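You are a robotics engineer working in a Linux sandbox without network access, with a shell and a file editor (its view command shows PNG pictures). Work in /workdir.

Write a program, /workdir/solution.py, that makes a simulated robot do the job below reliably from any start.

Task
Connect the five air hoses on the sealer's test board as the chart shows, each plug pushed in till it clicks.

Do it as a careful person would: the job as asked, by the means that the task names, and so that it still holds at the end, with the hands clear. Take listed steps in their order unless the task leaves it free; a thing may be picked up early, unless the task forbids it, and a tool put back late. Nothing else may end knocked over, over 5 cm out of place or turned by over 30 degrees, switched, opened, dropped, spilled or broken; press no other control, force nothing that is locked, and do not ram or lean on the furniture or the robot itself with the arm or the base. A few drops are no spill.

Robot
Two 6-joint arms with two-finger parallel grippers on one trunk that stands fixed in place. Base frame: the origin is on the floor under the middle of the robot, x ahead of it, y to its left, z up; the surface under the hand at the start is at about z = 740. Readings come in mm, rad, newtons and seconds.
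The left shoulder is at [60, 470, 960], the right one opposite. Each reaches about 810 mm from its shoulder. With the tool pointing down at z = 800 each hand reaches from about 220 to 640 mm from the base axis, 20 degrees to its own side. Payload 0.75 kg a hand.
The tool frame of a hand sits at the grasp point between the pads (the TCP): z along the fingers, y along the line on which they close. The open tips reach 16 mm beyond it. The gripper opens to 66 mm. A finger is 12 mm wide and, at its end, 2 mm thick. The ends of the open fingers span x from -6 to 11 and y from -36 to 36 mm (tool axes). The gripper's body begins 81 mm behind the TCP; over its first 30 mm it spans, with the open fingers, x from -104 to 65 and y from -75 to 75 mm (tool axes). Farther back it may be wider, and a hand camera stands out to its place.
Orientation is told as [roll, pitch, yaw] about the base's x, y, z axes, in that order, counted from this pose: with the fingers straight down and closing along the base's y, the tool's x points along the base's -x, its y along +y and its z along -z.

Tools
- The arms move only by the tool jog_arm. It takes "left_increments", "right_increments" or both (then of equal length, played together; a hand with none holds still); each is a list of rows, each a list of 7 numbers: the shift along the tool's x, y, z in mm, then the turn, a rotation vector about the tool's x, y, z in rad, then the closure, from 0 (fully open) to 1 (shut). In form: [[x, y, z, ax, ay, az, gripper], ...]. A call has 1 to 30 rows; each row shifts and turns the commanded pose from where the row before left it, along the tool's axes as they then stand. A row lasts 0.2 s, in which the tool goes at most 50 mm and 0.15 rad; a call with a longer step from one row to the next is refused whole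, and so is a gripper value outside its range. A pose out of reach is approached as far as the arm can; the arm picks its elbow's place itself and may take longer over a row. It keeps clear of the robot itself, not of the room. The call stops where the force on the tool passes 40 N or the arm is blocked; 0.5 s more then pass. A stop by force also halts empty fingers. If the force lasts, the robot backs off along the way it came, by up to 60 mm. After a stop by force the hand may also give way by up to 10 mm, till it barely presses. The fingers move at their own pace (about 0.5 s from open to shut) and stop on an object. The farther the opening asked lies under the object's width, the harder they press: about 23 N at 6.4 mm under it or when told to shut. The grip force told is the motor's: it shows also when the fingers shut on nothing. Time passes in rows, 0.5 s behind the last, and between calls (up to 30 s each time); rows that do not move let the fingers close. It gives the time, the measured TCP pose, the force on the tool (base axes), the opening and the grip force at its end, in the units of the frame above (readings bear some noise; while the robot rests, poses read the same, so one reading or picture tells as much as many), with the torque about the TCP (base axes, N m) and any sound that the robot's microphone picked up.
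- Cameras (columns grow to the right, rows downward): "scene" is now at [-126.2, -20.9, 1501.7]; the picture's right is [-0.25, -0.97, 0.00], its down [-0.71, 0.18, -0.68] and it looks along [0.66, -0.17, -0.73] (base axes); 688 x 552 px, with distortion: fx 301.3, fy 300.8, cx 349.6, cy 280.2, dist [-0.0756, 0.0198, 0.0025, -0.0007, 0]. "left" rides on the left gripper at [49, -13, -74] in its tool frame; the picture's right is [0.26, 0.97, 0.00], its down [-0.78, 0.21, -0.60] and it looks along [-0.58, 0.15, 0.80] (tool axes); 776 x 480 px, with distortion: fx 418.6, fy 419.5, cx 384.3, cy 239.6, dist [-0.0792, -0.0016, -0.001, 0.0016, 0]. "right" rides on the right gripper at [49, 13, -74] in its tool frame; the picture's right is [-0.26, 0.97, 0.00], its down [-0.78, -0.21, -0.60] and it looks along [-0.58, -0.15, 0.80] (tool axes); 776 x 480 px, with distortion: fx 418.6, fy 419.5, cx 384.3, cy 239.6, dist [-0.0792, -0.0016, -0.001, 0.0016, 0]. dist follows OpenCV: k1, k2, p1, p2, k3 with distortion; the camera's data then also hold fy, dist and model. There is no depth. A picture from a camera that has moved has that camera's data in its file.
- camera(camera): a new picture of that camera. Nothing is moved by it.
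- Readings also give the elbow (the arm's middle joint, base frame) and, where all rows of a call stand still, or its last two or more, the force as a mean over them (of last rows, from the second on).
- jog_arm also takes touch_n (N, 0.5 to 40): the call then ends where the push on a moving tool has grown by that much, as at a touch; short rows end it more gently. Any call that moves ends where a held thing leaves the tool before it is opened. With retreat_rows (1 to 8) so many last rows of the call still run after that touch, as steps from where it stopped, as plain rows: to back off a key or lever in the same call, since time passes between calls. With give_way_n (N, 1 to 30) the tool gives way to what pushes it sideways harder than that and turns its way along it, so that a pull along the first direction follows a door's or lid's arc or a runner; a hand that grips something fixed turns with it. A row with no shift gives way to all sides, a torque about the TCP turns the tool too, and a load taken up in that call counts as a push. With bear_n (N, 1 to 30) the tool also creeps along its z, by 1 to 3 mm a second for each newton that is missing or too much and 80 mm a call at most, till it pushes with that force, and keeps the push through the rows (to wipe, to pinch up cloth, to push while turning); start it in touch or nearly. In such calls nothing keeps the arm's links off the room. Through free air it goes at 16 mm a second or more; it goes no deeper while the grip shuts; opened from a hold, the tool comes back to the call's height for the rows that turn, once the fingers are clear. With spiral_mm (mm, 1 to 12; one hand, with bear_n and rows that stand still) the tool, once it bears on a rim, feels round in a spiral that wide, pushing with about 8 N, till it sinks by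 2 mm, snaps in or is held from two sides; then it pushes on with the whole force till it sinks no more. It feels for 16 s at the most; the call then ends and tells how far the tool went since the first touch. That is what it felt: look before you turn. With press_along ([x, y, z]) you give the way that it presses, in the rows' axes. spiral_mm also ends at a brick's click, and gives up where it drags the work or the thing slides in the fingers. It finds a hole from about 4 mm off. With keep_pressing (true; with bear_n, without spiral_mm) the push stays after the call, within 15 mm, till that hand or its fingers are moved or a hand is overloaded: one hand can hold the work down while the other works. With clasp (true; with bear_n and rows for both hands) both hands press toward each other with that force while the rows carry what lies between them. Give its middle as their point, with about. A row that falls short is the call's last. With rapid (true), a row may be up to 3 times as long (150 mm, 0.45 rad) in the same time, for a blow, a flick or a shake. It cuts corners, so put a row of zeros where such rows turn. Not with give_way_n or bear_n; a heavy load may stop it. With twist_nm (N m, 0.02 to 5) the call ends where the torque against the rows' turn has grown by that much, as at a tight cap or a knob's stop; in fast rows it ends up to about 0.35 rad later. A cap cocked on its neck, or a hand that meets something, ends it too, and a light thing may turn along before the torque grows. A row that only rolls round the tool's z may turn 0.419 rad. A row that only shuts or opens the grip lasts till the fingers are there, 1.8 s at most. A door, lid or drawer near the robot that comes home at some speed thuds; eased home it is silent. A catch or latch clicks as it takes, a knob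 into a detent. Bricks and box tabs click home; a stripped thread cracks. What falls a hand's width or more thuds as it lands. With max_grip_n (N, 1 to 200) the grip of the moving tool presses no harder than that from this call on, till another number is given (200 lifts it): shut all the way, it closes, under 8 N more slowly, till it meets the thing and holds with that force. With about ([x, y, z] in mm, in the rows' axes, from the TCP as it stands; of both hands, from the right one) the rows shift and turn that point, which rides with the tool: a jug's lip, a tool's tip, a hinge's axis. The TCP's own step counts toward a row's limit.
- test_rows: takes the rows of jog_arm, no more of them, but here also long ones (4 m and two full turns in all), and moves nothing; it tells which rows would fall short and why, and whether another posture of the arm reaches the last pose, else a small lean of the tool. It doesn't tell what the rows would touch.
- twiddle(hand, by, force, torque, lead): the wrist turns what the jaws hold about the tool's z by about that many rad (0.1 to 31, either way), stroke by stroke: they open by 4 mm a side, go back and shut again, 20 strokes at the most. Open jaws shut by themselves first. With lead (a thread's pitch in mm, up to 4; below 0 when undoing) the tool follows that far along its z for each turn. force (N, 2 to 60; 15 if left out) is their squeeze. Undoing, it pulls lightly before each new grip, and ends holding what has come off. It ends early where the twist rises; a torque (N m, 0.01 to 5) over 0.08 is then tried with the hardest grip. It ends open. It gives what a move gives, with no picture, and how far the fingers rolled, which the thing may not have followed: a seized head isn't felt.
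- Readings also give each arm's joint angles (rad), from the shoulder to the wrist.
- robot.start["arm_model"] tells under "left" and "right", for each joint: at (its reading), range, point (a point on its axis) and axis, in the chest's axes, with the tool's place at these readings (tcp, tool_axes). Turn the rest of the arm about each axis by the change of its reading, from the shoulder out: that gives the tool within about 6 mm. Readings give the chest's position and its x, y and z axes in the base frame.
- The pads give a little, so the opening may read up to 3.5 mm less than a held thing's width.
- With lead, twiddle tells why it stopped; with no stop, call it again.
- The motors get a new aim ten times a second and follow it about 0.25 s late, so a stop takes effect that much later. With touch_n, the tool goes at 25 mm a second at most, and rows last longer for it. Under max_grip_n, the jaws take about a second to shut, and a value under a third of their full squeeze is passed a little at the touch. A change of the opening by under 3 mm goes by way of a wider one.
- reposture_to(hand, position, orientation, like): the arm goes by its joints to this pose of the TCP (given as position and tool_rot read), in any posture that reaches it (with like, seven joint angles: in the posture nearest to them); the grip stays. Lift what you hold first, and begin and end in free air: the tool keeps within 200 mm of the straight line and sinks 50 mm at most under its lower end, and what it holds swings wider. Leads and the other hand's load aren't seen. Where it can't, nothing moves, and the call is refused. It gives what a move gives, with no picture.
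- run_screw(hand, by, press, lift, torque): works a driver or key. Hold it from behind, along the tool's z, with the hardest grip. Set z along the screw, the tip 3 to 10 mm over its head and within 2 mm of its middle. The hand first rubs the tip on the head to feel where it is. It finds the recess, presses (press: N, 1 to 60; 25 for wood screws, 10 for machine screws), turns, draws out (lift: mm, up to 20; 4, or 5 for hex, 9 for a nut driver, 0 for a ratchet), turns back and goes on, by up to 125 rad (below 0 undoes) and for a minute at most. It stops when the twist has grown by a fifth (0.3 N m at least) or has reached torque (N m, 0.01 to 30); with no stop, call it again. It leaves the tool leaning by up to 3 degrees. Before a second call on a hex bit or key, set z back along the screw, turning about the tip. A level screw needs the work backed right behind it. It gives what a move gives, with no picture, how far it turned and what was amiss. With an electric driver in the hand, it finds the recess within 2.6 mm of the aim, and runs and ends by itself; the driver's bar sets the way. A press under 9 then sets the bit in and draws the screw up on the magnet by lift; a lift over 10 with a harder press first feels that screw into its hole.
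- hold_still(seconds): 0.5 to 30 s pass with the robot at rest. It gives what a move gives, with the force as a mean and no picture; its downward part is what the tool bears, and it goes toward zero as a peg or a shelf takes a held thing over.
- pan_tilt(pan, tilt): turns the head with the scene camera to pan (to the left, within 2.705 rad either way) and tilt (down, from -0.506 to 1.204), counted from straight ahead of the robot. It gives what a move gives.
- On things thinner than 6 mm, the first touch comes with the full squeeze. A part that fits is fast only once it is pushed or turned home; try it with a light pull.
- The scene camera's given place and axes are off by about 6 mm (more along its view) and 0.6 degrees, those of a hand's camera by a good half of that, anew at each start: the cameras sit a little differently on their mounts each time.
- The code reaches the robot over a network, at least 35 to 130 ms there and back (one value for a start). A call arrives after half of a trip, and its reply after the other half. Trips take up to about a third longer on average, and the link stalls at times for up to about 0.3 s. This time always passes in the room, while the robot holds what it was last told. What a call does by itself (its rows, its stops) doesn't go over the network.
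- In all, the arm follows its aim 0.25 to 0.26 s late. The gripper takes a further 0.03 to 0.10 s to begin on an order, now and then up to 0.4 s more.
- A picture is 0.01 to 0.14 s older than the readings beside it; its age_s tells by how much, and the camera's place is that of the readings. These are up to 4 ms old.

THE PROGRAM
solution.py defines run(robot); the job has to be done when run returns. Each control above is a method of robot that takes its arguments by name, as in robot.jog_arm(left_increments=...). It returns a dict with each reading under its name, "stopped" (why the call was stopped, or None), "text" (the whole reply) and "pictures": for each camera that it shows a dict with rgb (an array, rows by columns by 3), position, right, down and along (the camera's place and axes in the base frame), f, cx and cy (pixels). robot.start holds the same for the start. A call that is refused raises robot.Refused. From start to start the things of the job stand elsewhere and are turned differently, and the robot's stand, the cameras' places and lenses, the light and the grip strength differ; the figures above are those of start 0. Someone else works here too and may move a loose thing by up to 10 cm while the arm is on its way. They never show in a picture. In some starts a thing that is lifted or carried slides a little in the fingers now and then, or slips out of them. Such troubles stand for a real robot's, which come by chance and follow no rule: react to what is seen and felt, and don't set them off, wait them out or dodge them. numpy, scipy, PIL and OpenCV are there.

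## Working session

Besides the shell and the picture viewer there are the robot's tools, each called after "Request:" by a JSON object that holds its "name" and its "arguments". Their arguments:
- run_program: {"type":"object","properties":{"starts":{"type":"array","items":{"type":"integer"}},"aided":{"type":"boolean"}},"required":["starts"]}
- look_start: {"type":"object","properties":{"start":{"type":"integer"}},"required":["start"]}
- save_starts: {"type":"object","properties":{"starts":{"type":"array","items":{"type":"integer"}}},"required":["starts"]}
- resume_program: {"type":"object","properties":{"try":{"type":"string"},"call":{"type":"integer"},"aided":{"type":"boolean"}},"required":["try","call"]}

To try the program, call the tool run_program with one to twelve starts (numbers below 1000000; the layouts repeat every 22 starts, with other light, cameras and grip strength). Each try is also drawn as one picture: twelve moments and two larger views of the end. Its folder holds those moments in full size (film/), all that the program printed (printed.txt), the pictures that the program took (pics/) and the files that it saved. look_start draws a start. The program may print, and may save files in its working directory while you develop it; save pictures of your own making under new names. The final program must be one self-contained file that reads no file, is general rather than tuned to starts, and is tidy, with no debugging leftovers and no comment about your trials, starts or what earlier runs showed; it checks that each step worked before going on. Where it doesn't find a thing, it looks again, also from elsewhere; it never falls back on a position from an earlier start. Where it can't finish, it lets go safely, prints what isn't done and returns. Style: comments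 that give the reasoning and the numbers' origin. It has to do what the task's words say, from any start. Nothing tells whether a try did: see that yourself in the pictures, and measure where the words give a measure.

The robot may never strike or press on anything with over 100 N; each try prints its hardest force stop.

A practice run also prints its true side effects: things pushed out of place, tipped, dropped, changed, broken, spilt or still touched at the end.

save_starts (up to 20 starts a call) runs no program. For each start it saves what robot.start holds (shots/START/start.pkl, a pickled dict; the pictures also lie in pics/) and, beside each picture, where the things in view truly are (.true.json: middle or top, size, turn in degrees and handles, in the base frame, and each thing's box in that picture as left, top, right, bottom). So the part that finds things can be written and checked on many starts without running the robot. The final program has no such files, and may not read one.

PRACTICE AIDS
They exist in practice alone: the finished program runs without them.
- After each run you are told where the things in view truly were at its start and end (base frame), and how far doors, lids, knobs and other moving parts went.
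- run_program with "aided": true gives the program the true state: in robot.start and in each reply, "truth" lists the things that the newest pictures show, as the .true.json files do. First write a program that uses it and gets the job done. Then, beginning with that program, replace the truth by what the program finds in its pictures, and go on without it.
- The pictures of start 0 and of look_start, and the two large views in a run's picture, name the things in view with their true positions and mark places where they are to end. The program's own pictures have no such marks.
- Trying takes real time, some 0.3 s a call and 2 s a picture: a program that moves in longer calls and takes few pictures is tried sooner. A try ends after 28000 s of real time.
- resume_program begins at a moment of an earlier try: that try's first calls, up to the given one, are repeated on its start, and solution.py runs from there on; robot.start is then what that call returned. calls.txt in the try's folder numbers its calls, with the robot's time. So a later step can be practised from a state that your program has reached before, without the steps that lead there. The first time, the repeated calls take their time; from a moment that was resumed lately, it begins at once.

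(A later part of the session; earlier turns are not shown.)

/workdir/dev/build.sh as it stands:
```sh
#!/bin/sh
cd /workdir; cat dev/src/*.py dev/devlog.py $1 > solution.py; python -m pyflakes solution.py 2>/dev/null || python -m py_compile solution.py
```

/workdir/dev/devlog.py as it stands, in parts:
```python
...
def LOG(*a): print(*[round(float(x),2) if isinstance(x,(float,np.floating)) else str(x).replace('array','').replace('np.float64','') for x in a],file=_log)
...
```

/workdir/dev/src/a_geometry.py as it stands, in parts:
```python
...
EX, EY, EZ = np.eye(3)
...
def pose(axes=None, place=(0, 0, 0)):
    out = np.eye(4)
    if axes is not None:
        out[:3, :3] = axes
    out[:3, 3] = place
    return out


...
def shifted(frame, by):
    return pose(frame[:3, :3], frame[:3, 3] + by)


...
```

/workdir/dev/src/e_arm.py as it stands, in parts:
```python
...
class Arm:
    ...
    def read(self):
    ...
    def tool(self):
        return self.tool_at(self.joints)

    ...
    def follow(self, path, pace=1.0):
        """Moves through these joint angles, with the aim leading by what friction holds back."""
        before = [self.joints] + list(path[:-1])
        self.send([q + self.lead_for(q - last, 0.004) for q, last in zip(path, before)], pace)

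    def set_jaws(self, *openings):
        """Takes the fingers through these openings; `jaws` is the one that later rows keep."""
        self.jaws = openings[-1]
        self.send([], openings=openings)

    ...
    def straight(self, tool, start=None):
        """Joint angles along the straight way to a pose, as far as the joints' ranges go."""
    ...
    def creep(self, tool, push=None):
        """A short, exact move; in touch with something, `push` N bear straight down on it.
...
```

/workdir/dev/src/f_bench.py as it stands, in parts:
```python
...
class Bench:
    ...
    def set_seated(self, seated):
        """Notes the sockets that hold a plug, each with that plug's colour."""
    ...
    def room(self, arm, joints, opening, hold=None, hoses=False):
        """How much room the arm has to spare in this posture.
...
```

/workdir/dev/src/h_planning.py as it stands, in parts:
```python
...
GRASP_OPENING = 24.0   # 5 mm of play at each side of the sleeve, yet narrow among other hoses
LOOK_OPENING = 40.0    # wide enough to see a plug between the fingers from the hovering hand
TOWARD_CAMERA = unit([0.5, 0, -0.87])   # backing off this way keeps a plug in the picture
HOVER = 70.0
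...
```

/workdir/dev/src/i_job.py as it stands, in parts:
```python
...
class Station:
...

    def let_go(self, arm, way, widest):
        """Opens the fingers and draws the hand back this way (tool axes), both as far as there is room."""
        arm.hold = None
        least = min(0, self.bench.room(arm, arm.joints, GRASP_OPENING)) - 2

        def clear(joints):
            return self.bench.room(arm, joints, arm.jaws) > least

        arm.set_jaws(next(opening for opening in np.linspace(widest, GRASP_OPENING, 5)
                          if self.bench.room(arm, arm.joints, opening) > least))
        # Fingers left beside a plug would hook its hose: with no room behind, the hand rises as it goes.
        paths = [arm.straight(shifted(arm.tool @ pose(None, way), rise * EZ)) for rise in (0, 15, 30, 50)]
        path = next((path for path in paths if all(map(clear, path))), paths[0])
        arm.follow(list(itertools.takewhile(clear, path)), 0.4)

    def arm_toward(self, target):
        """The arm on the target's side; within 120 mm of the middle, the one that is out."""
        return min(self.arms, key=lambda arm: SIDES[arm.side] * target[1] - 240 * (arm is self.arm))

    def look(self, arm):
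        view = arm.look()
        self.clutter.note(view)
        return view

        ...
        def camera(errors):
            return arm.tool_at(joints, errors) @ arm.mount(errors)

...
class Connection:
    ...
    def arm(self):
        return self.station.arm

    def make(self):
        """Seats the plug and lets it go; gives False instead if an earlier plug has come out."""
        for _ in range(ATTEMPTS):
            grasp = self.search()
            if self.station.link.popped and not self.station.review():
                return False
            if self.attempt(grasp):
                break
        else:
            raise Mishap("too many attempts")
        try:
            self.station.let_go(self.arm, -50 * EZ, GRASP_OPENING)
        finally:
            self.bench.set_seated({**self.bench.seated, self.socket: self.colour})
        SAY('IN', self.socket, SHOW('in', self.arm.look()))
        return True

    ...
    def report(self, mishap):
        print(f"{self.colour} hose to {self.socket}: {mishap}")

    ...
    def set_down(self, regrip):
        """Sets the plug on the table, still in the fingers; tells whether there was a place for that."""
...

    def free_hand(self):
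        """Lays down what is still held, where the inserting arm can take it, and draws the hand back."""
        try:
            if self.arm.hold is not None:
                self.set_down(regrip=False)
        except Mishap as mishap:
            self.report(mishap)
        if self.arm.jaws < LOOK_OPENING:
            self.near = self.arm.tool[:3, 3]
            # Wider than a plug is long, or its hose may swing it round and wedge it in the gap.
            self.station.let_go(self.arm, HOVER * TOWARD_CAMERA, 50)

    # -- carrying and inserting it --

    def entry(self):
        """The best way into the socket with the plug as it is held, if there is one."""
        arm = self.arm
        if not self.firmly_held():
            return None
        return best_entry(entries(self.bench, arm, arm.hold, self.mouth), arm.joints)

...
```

View /workdir/runs/040_start772077/film.png

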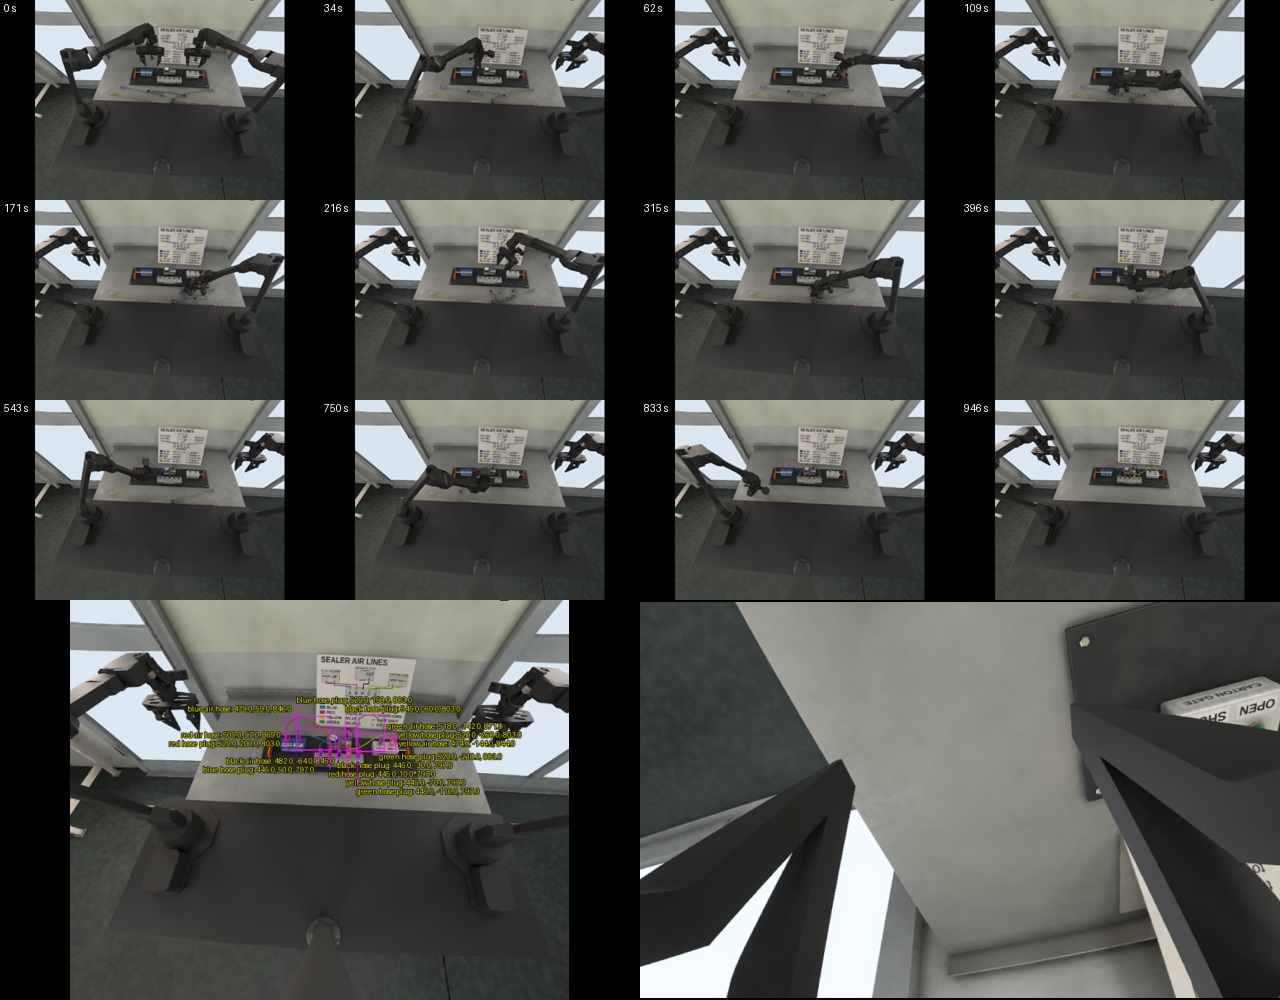

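```bash
cd /workdir/runs/041_start112221 && ls; cat printed.txt; grep -n reposture calls.txt | tr '\n' ';'; ls pics | grep png | tr '\n' ' '; head -3 calls.txt; ls film
```

```text
calls.txt
film
film.png
pics
printed.txt
solution.py
red hose: the right arm was stopped: stopped in row 1 (right hand): the force on the tool passed its limit at 40 N (the readings are from after the stop); the commanded pose is now the measured one
All five hoses are connected.
4:4 4.4 s reposture_to;6:6 7.9 s reposture_to;23:23 41.6 s reposture_to;110:110 187.1 s reposture_to;191:191 310.4 s reposture_to;328:328 512.4 s reposture_to;335:335 524.5 s reposture_to;343:343 540.2 s reposture_to;420:420 656.2 s reposture_to;470:470 728.2 s reposture_to;000_left.png 000_right.png 000_scene.png 001_left.png 002_right.png 008_scene.png 011_left.png 014_left.png 016_left.png 019_left.png 021_left.png 024_left.png 026_left.png 031_right.png 034_right.png 036_right.png 039_right.png 041_right.png 045_right.png 047_right.png 050_right.png 053_right.png 055_right.png 062_right.png 066_right.png 069_right.png 072_right.png 092_right.png 095_right.png 097_right.png 104_right.png 106_right.png 110_right.png 130_right.png 135_left.png 137_left.png 139_left.png 143_left.png 145_left.png 151_left.png 155_left.png 157_left.png 161_left.png 181_left.png 184_left.png 186_left.png 192_left.png 195_left.png 198_left.png 219_left.png 224_right.png 226_right.png 228_right.png 235_right.png 237_right.png 239_right.png 242_right.png 260_right.png 263_right.png 265_right.png 271_right.png 273_right.png 276_right.png 297_right.png 299_right.png 301_right.png 303_right.png 306_right.png 308_right.png 314_right.png 324_right.png 326_right.png 328_right.png 331_right.png 352_right.png 354_right.png 356_right.png 363_right.png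 371_right.png 373_right.png 377_left.png 380_left.png 382_left.png 386_right.png 388_right.png 394_right.png 398_right.png 400_right.png 403_right.png 423_right.png 425_right.png 427_right.png 433_right.png 435_right.png 438_right.png 456_right.png 458_right.png 460_right.png 462_right.png 466_left.png 468_left.png 475_left.png 484_left.png 487_left.png 490_left.png 510_left.png 512_left.png 514_left.png 1 0.1 s camera
2 0.2 s camera
3 3.6 s jog_arm
00_0s.png
01_20s.png
02_51s.png
03_101s.png
04_134s.png
05_167s.png
06_223s.png
07_277s.png
08_344s.png
09_478s.png
10_598s.png
11_728s.png
```

```bash
cd /workdir/runs/041_start112221 && sed -n 316,346p calls.txt; python - <<'E'
import cv2,numpy as np
fs=['331_right','352_right','354_right','356_right','363_right','371_right']
ims=[cv2.resize(cv2.imread('pics/%s.png'%f),None,fx=.8,fy=.8,interpolation=cv2.INTER_AREA) for f in fs]
for i,f in zip(ims,fs): cv2.putText(i,f,(5,20),0,.7,(0,255,255),2)
cv2.imwrite('/workdir/tmp/a.png',np.vstack([np.hstack(ims[i:i+2]) for i in (0,2,4)]))
L=[l.split() for l in open('calls.txt')]
cams=[l for l in L if l[3]=='camera']
import glob,os
P=sorted(glob.glob('pics/*.png'),key=lambda f:int(os.path.basename(f).split('_')[0]))[3:]
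print([(c[0],c[1],os.path.basename(p)) for c,p in zip(cams,P) if 290<int(c[0])<360])
E
```

```text
316 498.2 s jog_arm
317 498.3 s camera
318 499.4 s jog_arm
319 500.3 s jog_arm
320 501.3 s jog_arm
321 503.2 s jog_arm
322 504.6 s jog_arm
323 504.7 s camera
324 508.3 s jog_arm
325 509.5 s jog_arm
326 510.4 s jog_arm
327 511.6 s jog_arm
328 512.4 s reposture_to
329 516.4 s jog_arm
330 517.4 s jog_arm
331 517.5 s camera
332 519.4 s jog_arm
333 519.5 s camera
334 523.8 s jog_arm
335 524.5 s reposture_to
336 526.8 s jog_arm
337 526.9 s camera
338 531.2 s jog_arm
339 531.3 s camera
340 535.2 s jog_arm
341 535.3 s camera
342 539.4 s jog_arm
343 540.2 s reposture_to
344 546.2 s jog_arm
345 546.2 s camera
346 547.9 s jog_arm
[('293', '466.1', '331_right.png'), ('313', '492.2', '352_right.png'), ('315', '496.5', '354_right.png'), ('317', '498.3', '356_right.png'), ('323', '504.7', '363_right.png'), ('331', '517.5', '371_right.png'), ('333', '519.5', '373_right.png'), ('337', '526.9', '377_left.png'), ('339', '531.3', '380_left.png'), ('341', '535.3', '382_left.png'), ('345', '546.2', '386_right.png'), ('347', '548.0', '388_right.png'), ('353', '555.0', '394_right.png'), ('356', '565.2', '398_right.png'), ('358', '572.2', '400_right.png')]
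```

View /workdir/tmp/a.png

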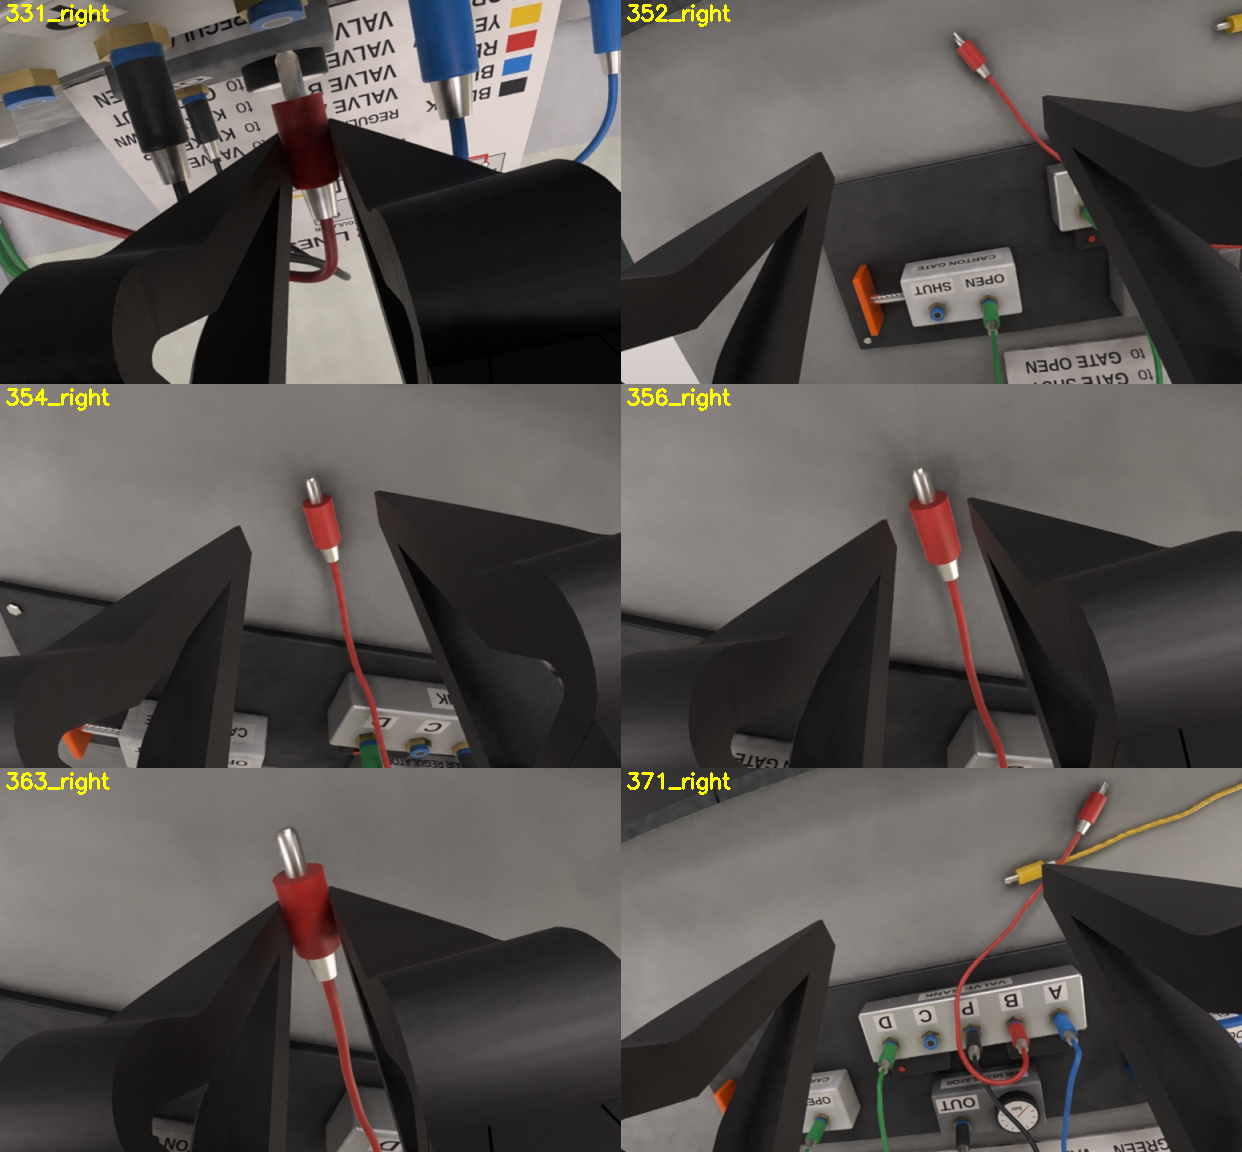

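```bash
cd /workdir && cat > solution.py <<'E'
import numpy as np
def run(robot):
    def show(r): print({k[6:]:r[k] for k in r if k.startswith('right_') and 'elbow' not in k}, r.get('stopped'))
    show(robot.start)
    robot.camera(camera='right'); robot.camera(camera='scene')
    for w in (16,22,28,34,40,45,50):
        r=robot.jog_arm(right_increments=[[0,0,0,0,0,0,1-w/66]]); show(r)
        if r['stopped']: break
    robot.camera(camera='right'); robot.camera(camera='scene')
E
```

```text
(no output)
```

Request:
{"name": "resume_program", "arguments": {"try": "041_start112221", "call": 326}}

```text
start 112221: the program ran to its end; ended at 516 s after 9 calls; force stops 1, the hardest at 40 N; side effects: none; picture: runs/042_start112221/film.png
truly, at the start (base frame, mm): black air hose middle [355.0, -5.0, 744.0]; black hose plug middle [358.0, 143.0, 747.0], turned 114.0 degrees; black hose plug middle [352.0, -153.0, 747.0], turned 99.0 degrees; blue air hose middle [255.0, 113.0, 745.0]; blue hose plug middle [313.0, 276.0, 747.0], turned 156.0 degrees; blue hose plug middle [281.0, -49.0, 747.0], turned 34.0 degrees; red air hose middle [229.0, -320.0, 743.0]; red hose plug middle [234.0, -143.0, 747.0], turned 107.0 degrees; red hose plug middle [226.0, -498.0, 747.0], turned 109.0 degrees; yellow air hose middle [283.0, 173.0, 743.0]; yellow hose plug middle [254.0, 347.0, 747.0], turned 87.0 degrees; yellow hose plug middle [314.0, 0.0, 747.0], turned 77.0 degrees; green air hose middle [335.0, -377.0, 743.0]; green hose plug middle [292.0, -204.0, 747.0], turned 118.0 degrees; green hose plug middle [379.0, -549.0, 747.0], turned 121.0 degrees; air line chart middle [722.0, -50.0, 873.0], turned -92.0 degrees
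truly, at the end (base frame, mm): black air hose middle [508.0, -73.0, 869.0]; black hose plug middle [545.0, -110.0, 803.0], turned 98.0 degrees; black hose plug middle [445.0, -80.0, 797.0], turned -178.0 degrees; blue air hose middle [519.0, 25.0, 864.0]; blue hose plug middle [445.0, 0.0, 797.0], turned -17.0 degrees; blue hose plug middle [520.0, 100.0, 803.0], turned 81.0 degrees; red air hose middle [384.0, -40.0, 794.0]; red hose plug middle [445.0, -40.0, 797.0], turned 1.0 degrees; red hose plug middle [273.0, 58.0, 748.0], turned 120.0 degrees; yellow air hose middle [282.0, 173.0, 743.0]; yellow hose plug middle [253.0, 348.0, 747.0], turned 171.0 degrees; yellow hose plug middle [316.0, -1.0, 747.0], turned 179.0 degrees; green air hose middle [511.0, -201.0, 881.0]; green hose plug middle [445.0, -160.0, 797.0], turned 2.0 degrees; green hose plug middle [520.0, -260.0, 803.0], turned 176.0 degrees
{'position': [280.7, 54.1, 756.4], 'tool_rot': [-0.016, -0.03, -0.483], 'force': [1.4, 1.0, 10.6], 'moment': [-0.22, 0.22, 0.06], 'gripper_width': 12.6, 'finger_force': 28.0, 'joint angles': [1.182, 1.051, 0.0, 0.864, -0.03, 1.244, 1.674]} None
{'position': [280.5, 53.7, 753.4], 'tool_rot': [-0.021, -0.03, -0.483], 'force': [-1.6, -5.9, 7.8], 'mean force': [-2.73, -8.29, 8.1], 'moment': [0.05, -0.01, -0.04], 'gripper_width': 15.5, 'finger_force': 0.1, 'joint angles': [1.182, 1.059, 0.0, 0.857, -0.03, 1.248, 1.674]} None
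{'position': [280.2, 52.5, 753.6], 'tool_rot': [-0.026, -0.035, -0.485], 'force': [0.4, -0.8, 14.7], 'mean force': [-0.48, -2.22, 13.19], 'moment': [-0.08, 0.02, 0.0], 'gripper_width': 21.0, 'finger_force': 0.1, 'joint angles': [1.183, 1.058, 0.0, 0.86, -0.033, 1.251, 1.681]} None
{'position': [279.4, 51.6, 753.6], 'tool_rot': [-0.03, -0.035, -0.485], 'force': [-0.2, -2.3, 16.6], 'mean force': [-1.9, -5.07, 16.08], 'moment': [-0.2, -0.04, -0.07], 'gripper_width': 25.8, 'finger_force': 0.0, 'joint angles': [1.183, 1.056, 0.0, 0.862, -0.031, 1.255, 1.679]} None
{'position': [278.9, 50.9, 753.5], 'tool_rot': [-0.035, -0.037, -0.483], 'force': [-5.0, -13.2, 14.7], 'mean force': [-4.32, -10.45, 16.0], 'moment': [0.12, -0.05, -0.05], 'gripper_width': 31.5, 'finger_force': 0.1, 'joint angles': [1.185, 1.056, 0.0, 0.864, -0.033, 1.26, 1.679]} None
{'position': [278.3, 49.7, 754.2], 'tool_rot': [-0.04, -0.033, -0.489], 'force': [0.9, 0.5, -1.6], 'mean force': [-5.19, -13.11, 14.74], 'moment': [-0.02, 0.06, -0.02], 'gripper_width': 34.0, 'finger_force': 0.0, 'joint angles': [1.183, 1.056, 0.0, 0.862, -0.03, 1.265, 1.681]} stopped in row 1 (right hand): the force on the tool passed its limit at 40 N (the readings are from after the stop); the commanded pose is now the measured one
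```

```bash
cd /workdir && cp tmp/final_v3.py solution.py && cd runs/042_start112221 && ls pics | grep png | tail -5; python - <<'E'
import cv2,numpy as np,glob,os
P=sorted(glob.glob('pics/*right.png'),key=lambda f:int(os.path.basename(f).split('_')[0]))[-2:]
cv2.imwrite('/workdir/tmp/a.png',np.hstack([cv2.imread(p) for p in P]))
E
cd /workdir; grep -h "^   set " runs/03[1-9]_*/log.txt | head -70
```

```text
368_right.png
369_scene.png
375_right.png
376_scene.png
   set [-1.4 -0.9  0.9] [-1.4, -0.4, 12.6]
   set [-1.  -1.2  0.2] [-3.5, -4.8, 4.4]
   set [ 1.3 -1.  -0.1] [-3.9, -10.6, 7.7]
   set [-0.3 -0.5  1.2] [-3.0, -5.4, 2.3]
   set [-0.3 -1.5  0.1] [-2.4, -5.8, 3.4]
   set [ 1.2 -1.9  1.6] [-3.1, 4.5, 1.7]
   set [-0.8 -0.6  0.4] [0.8, -0.6, 4.1]
   set [ 1.5 -1.2  0. ] [-0.2, -3.1, 6.3]
   set [ 0.6 -0.2  1.4] [-1.0, -1.9, 2.3]
   set [-0.1 -0.3  0.8] [-2.4, -3.0, 5.4]
   set [1.9 0.  0.3] [-4.6, -9.1, 4.2]
   set [ 2.5 -1.7  2.2] [0.8, -1.2, 2.6]
   set [-1.3 -0.4  0.8] [-4.3, -10.6, 7.3]
   set [-0.8  0.4  0.5] [0.0, -0.4, 6.2]
   set [-0.9 -1.5 -0.1] [-2.3, -7.6, 9.6]
   set [-0.2  0.3 -0.1] [0.9, 0.1, 4.8]
   set [-0.6 -2.   0.7] [-4.9, -5.4, 10.5]
   set [-1.1 -0.7  0.1] [-1.0, 0.2, 5.9]
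   set [ 0.5 -0.5 -0. ] [1.4, 1.0, 7.0]
   set [-0.6 -0.3  1.8] [-2.5, -3.4, 2.2]
   set [ 3.9 -2.6  0. ] [1.7, -1.2, 9.5]
   set [ 0.1 -1.2  0. ] [-3.4, -2.6, 3.5]
   set [ 0.1 -0.5  0.9] [-0.9, -3.6, 4.7]
   set [-1.  -0.2 -0.4] [-1.7, 1.5, 3.3]
   set [0.6 0.4 1.7] [-2.2, 3.7, 2.0]
   set [0.9 0.6 1. ] [0.5, 1.1, 0.8]
   set [ 0.3 -0.6  0.3] [-3.0, -8.6, 4.1]
   set [1.6 3.1 2.8] [0.4, 2.4, 2.2]
   set [ 0.3  0.3 -0.2] [0.8, 1.9, 5.8]
   set [ 0.5 -1.  -0.1] [-0.8, -0.7, 3.5]
   set [ 2.4 -0.3  1.4] [3.7, 0.2, 4.5]
   set [-0.3  0.1  0.3] [-3.5, 6.0, 1.2]
   set [0.2 0.2 0.7] [-3.2, -4.5, 1.7]
   set [-1.6 -0.2  0. ] [-0.9, -0.8, 6.0]
   set [ 1.3 -0.1 -0.3] [-5.7, -12.1, 5.8]
   set [ 0.1 -0.9  1.1] [1.6, -0.2, 2.7]
   set [-0.4 -0.8  0.4] [-4.8, -10.0, 6.3]
   set [-0.8  1.3  2.4] [-5.0, -6.0, 5.7]
   set [-0.7  0.7  0.5] [1.1, 0.9, 2.5]
   set [ 1.  -0.8 -0.1] [0.4, -2.3, 5.3]
   set [-0.4 -2.2 -0.4] [-1.9, -4.8, 4.4]
   set [-1.   1.   0.4] [-0.4, -0.5, 2.6]
   set [-0.   0.7 -0.1] [-2.1, -3.4, 5.3]
   set [2.9 1.4 2.5] [2.0, 0.5, 3.1]
   set [1.9 2.2 2.2] [0.2, 0.0, 2.0]
   set [ 0.6 -1.6 -0.5] [3.2, 2.6, 11.5]
   set [ 0.2 -0.2  1.8] [-4.0, 3.8, 3.5]
   set [ 2.9 -1.1  2.1] [1.4, 1.3, 2.4]
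   set [1.2 1.6 1.2] [-0.2, -2.6, 6.5]
   set [ 0.2 -0.2  1.9] [-3.7, 4.4, 2.5]
   set [2.9 5.5 2.7] [1.7, 1.2, 1.3]
   set [2.3 1.2 1.5] [1.1, 2.5, 2.8]
   set [1.9 1.  1.3] [-7.1, -8.3, 11.2]
   set [0.  1.3 1.2] [-5.0, -4.4, 4.2]
   set [-0.5 -0.8  0.8] [-6.2, -12.5, 7.8]
   set [0.  0.3 0.3] [0.4, 1.4, 8.1]
   set [1.5 1.1 1.7] [2.5, 0.8, 4.2]
   set [-1.  -0.6  1. ] [-5.9, -4.8, 5.2]
   set [ 0.3 -1.9 -0.6] [-4.0, -7.0, 6.5]
   set [ 0.4 -1.5  1.4] [-0.1, -0.7, 2.7]
   set [2.1 0.5 1.8] [-3.2, -6.9, 9.2]
   set [-0.4  0.2  1.3] [-4.6, -8.6, 5.0]
   set [1.6 0.1 0.9] [-3.0, -4.6, 1.7]
   set [ 1.  -1.3  1.9] [1.1, -2.4, 2.4]
   set [1.2 1.3 1.5] [-0.1, 0.7, 2.0]
   set [-0.  -0.7  2.8] [-2.2, -2.1, 3.2]
   set [ 0.2 -1.5  1.9] [-1.7, -1.4, 2.3]
   set [ 0.9 -0.4  0.9] [-6.2, -5.5, 6.7]
   set [1.2 1.3 2.6] [1.7, 1.1, 3.9]
   set [0.9 0.5 0.5] [-1.8, -3.3, 5.4]
```

View /workdir/tmp/a.png

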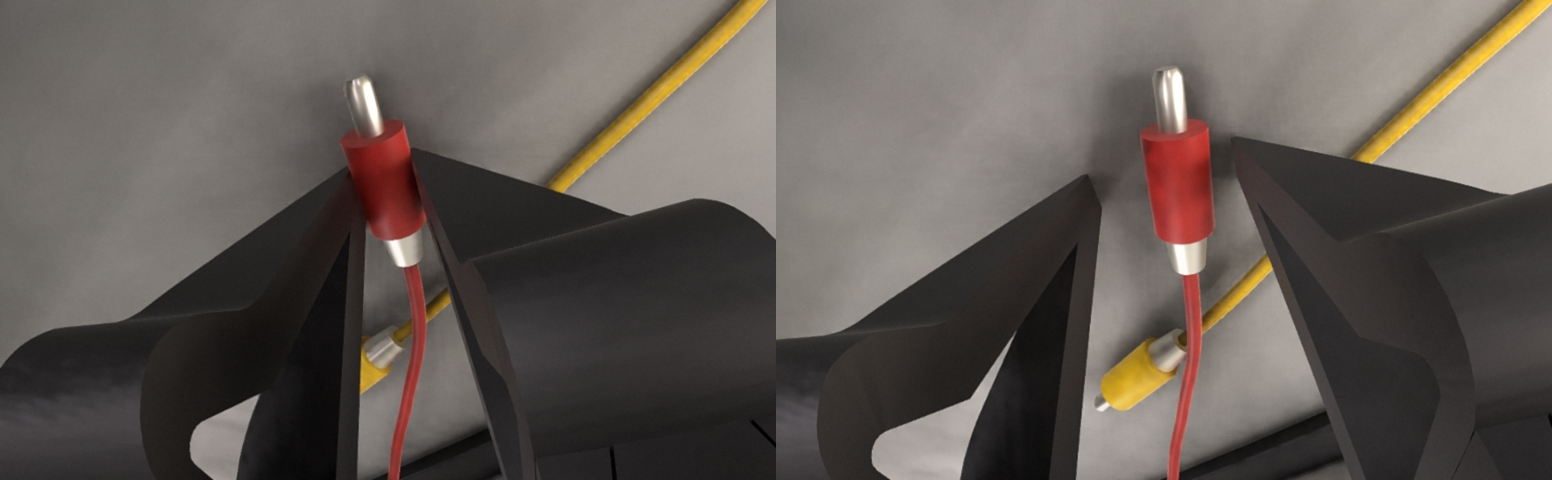

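```bash
cd /workdir && python - <<'E'
p='dev/src/i_job.py'; s=open(p).read()
old='''            self.near = self.arm.tool[:3, 3]
            # Wider than'''
new='''            self.near = self.arm.tool[:3, 3]
            # Fingertips that bear on the table would jam against it as they open.
            self.arm.creep(shifted(self.arm.tool, 2 * EZ), push=0)
            LOG('   unload', self.arm.tool[:3, 3] - self.near, self.arm.link.readings[self.arm.side + '_force'])
            # Wider than'''
assert old in s
s=s.replace(old,new)
old='''        # Fingers left beside a plug would hook'''
new='''        LOG('   opened', widest, arm.opening, arm.tool[2, 3], arm.link.readings[arm.side + '_force'])
'''+old
s=s.replace(old,new)
open(p,'w').write(s)
E
cd runs/041_start112221 && python - <<'E'
import cv2,numpy as np
fs=['433_right','438_right','456_right','490_left','512_left','514_left']
ims=[cv2.resize(cv2.imread('pics/%s.png'%f),None,fx=.9,fy=.9,interpolation=cv2.INTER_AREA) for f in fs]
for i,f in zip(ims,fs): cv2.putText(i,f,(5,20),0,.7,(0,255,255),2)
cv2.imwrite('/workdir/tmp/a.png',np.vstack([np.hstack(ims[i:i+2]) for i in (0,2,4)]))
E
```

```text
(no output)
```

View /workdir/tmp/a.png

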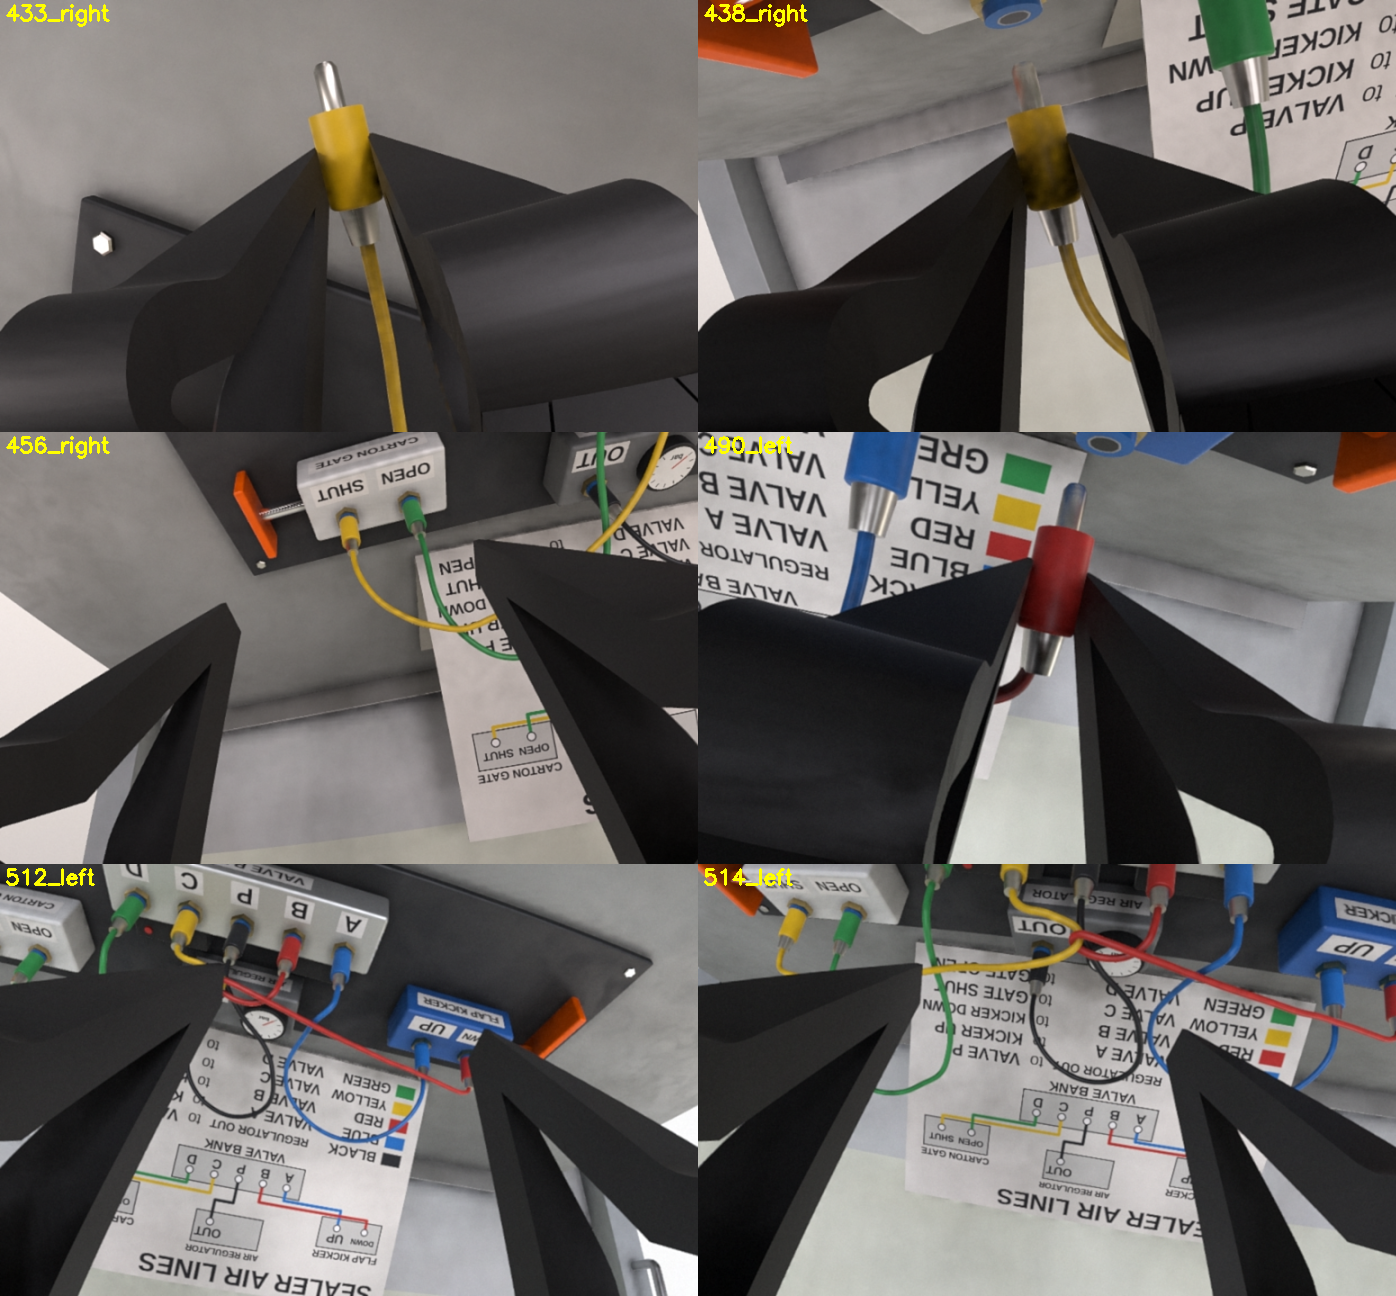

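```bash
cd /workdir && python - <<'E'
p='dev/src/i_job.py'; s=open(p).read()
old=s[s.index('    def let_go('):s.index('    def arm_toward')]
new='''    def let_go(self, arm, way, widest):
        """Opens the fingers and draws the hand back this way (tool axes), both as far as there is room."""
        arm.hold, goal = None, arm.tool @ pose(None, way)
        least = min(0, self.bench.room(arm, arm.joints, GRASP_OPENING)) - 2
        opening = next(width for width in np.linspace(widest, GRASP_OPENING, 5)
                       if self.bench.room(arm, arm.joints, width) > least)

        def clear(joints):
            return self.bench.room(arm, joints, opening) > least

        for _ in range(2):   # a stop takes the load off the hand, so a second try may do
            try:
                arm.set_jaws(opening)
                LOG('   opened', widest, arm.opening, arm.tool[2, 3], arm.link.readings[arm.side + '_force'])
                # Fingers left beside a plug would hook its hose: with no room behind, the hand rises too.
                paths = [arm.straight(shifted(goal, rise * EZ)) for rise in (0, 15, 30, 50)]
                path = next((path for path in paths if all(map(clear, path))), paths[0])
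                arm.follow(list(itertools.takewhile(clear, path)), 0.4)
                return
            except Mishap as mishap:
                print(f"While letting go, {mishap}")

'''
s=s.replace(old,new)
old=s[s.index('    def free_hand('):s.index('    # -- carrying and inserting it --')]
new='''    def free_hand(self):
        """Lays down what is still held, where the inserting arm can take it, and draws the hand back."""
        arm = self.arm
        try:
            if arm.hold is not None and self.set_down(regrip=False):
                # Fingertips that bear on the table would jam against it as they open.
                arm.creep(shifted(arm.tool, 2 * EZ), push=0)
                LOG('   unload', arm.tool[:3, 3] - self.near, arm.tool[2, 3], arm.link.readings[arm.side + '_force'])
        except Mishap as mishap:
            self.report(mishap)
        if arm.jaws < LOOK_OPENING:
            self.near = arm.tool[:3, 3]
            # Wider than a plug is long, or its hose may swing it round and wedge it in the gap.
            self.station.let_go(arm, HOVER * TOWARD_CAMERA, 50)

'''
s=s.replace(old,new)
old='''        try:
            self.station.let_go(self.arm, -50 * EZ, GRASP_OPENING)
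        finally:
            self.bench.set_seated({**self.bench.seated, self.socket: self.colour})
'''
new='''        self.station.let_go(self.arm, -50 * EZ, GRASP_OPENING)
        self.bench.set_seated({**self.bench.seated, self.socket: self.colour})
'''
assert old in s
s=s.replace(old,new)
open(p,'w').write(s)
E
python dev/final.py; sh dev/build.sh
```

```text
unused: ['_', '__init__']
2074 lines; longest 109 ; over 105: 8
```

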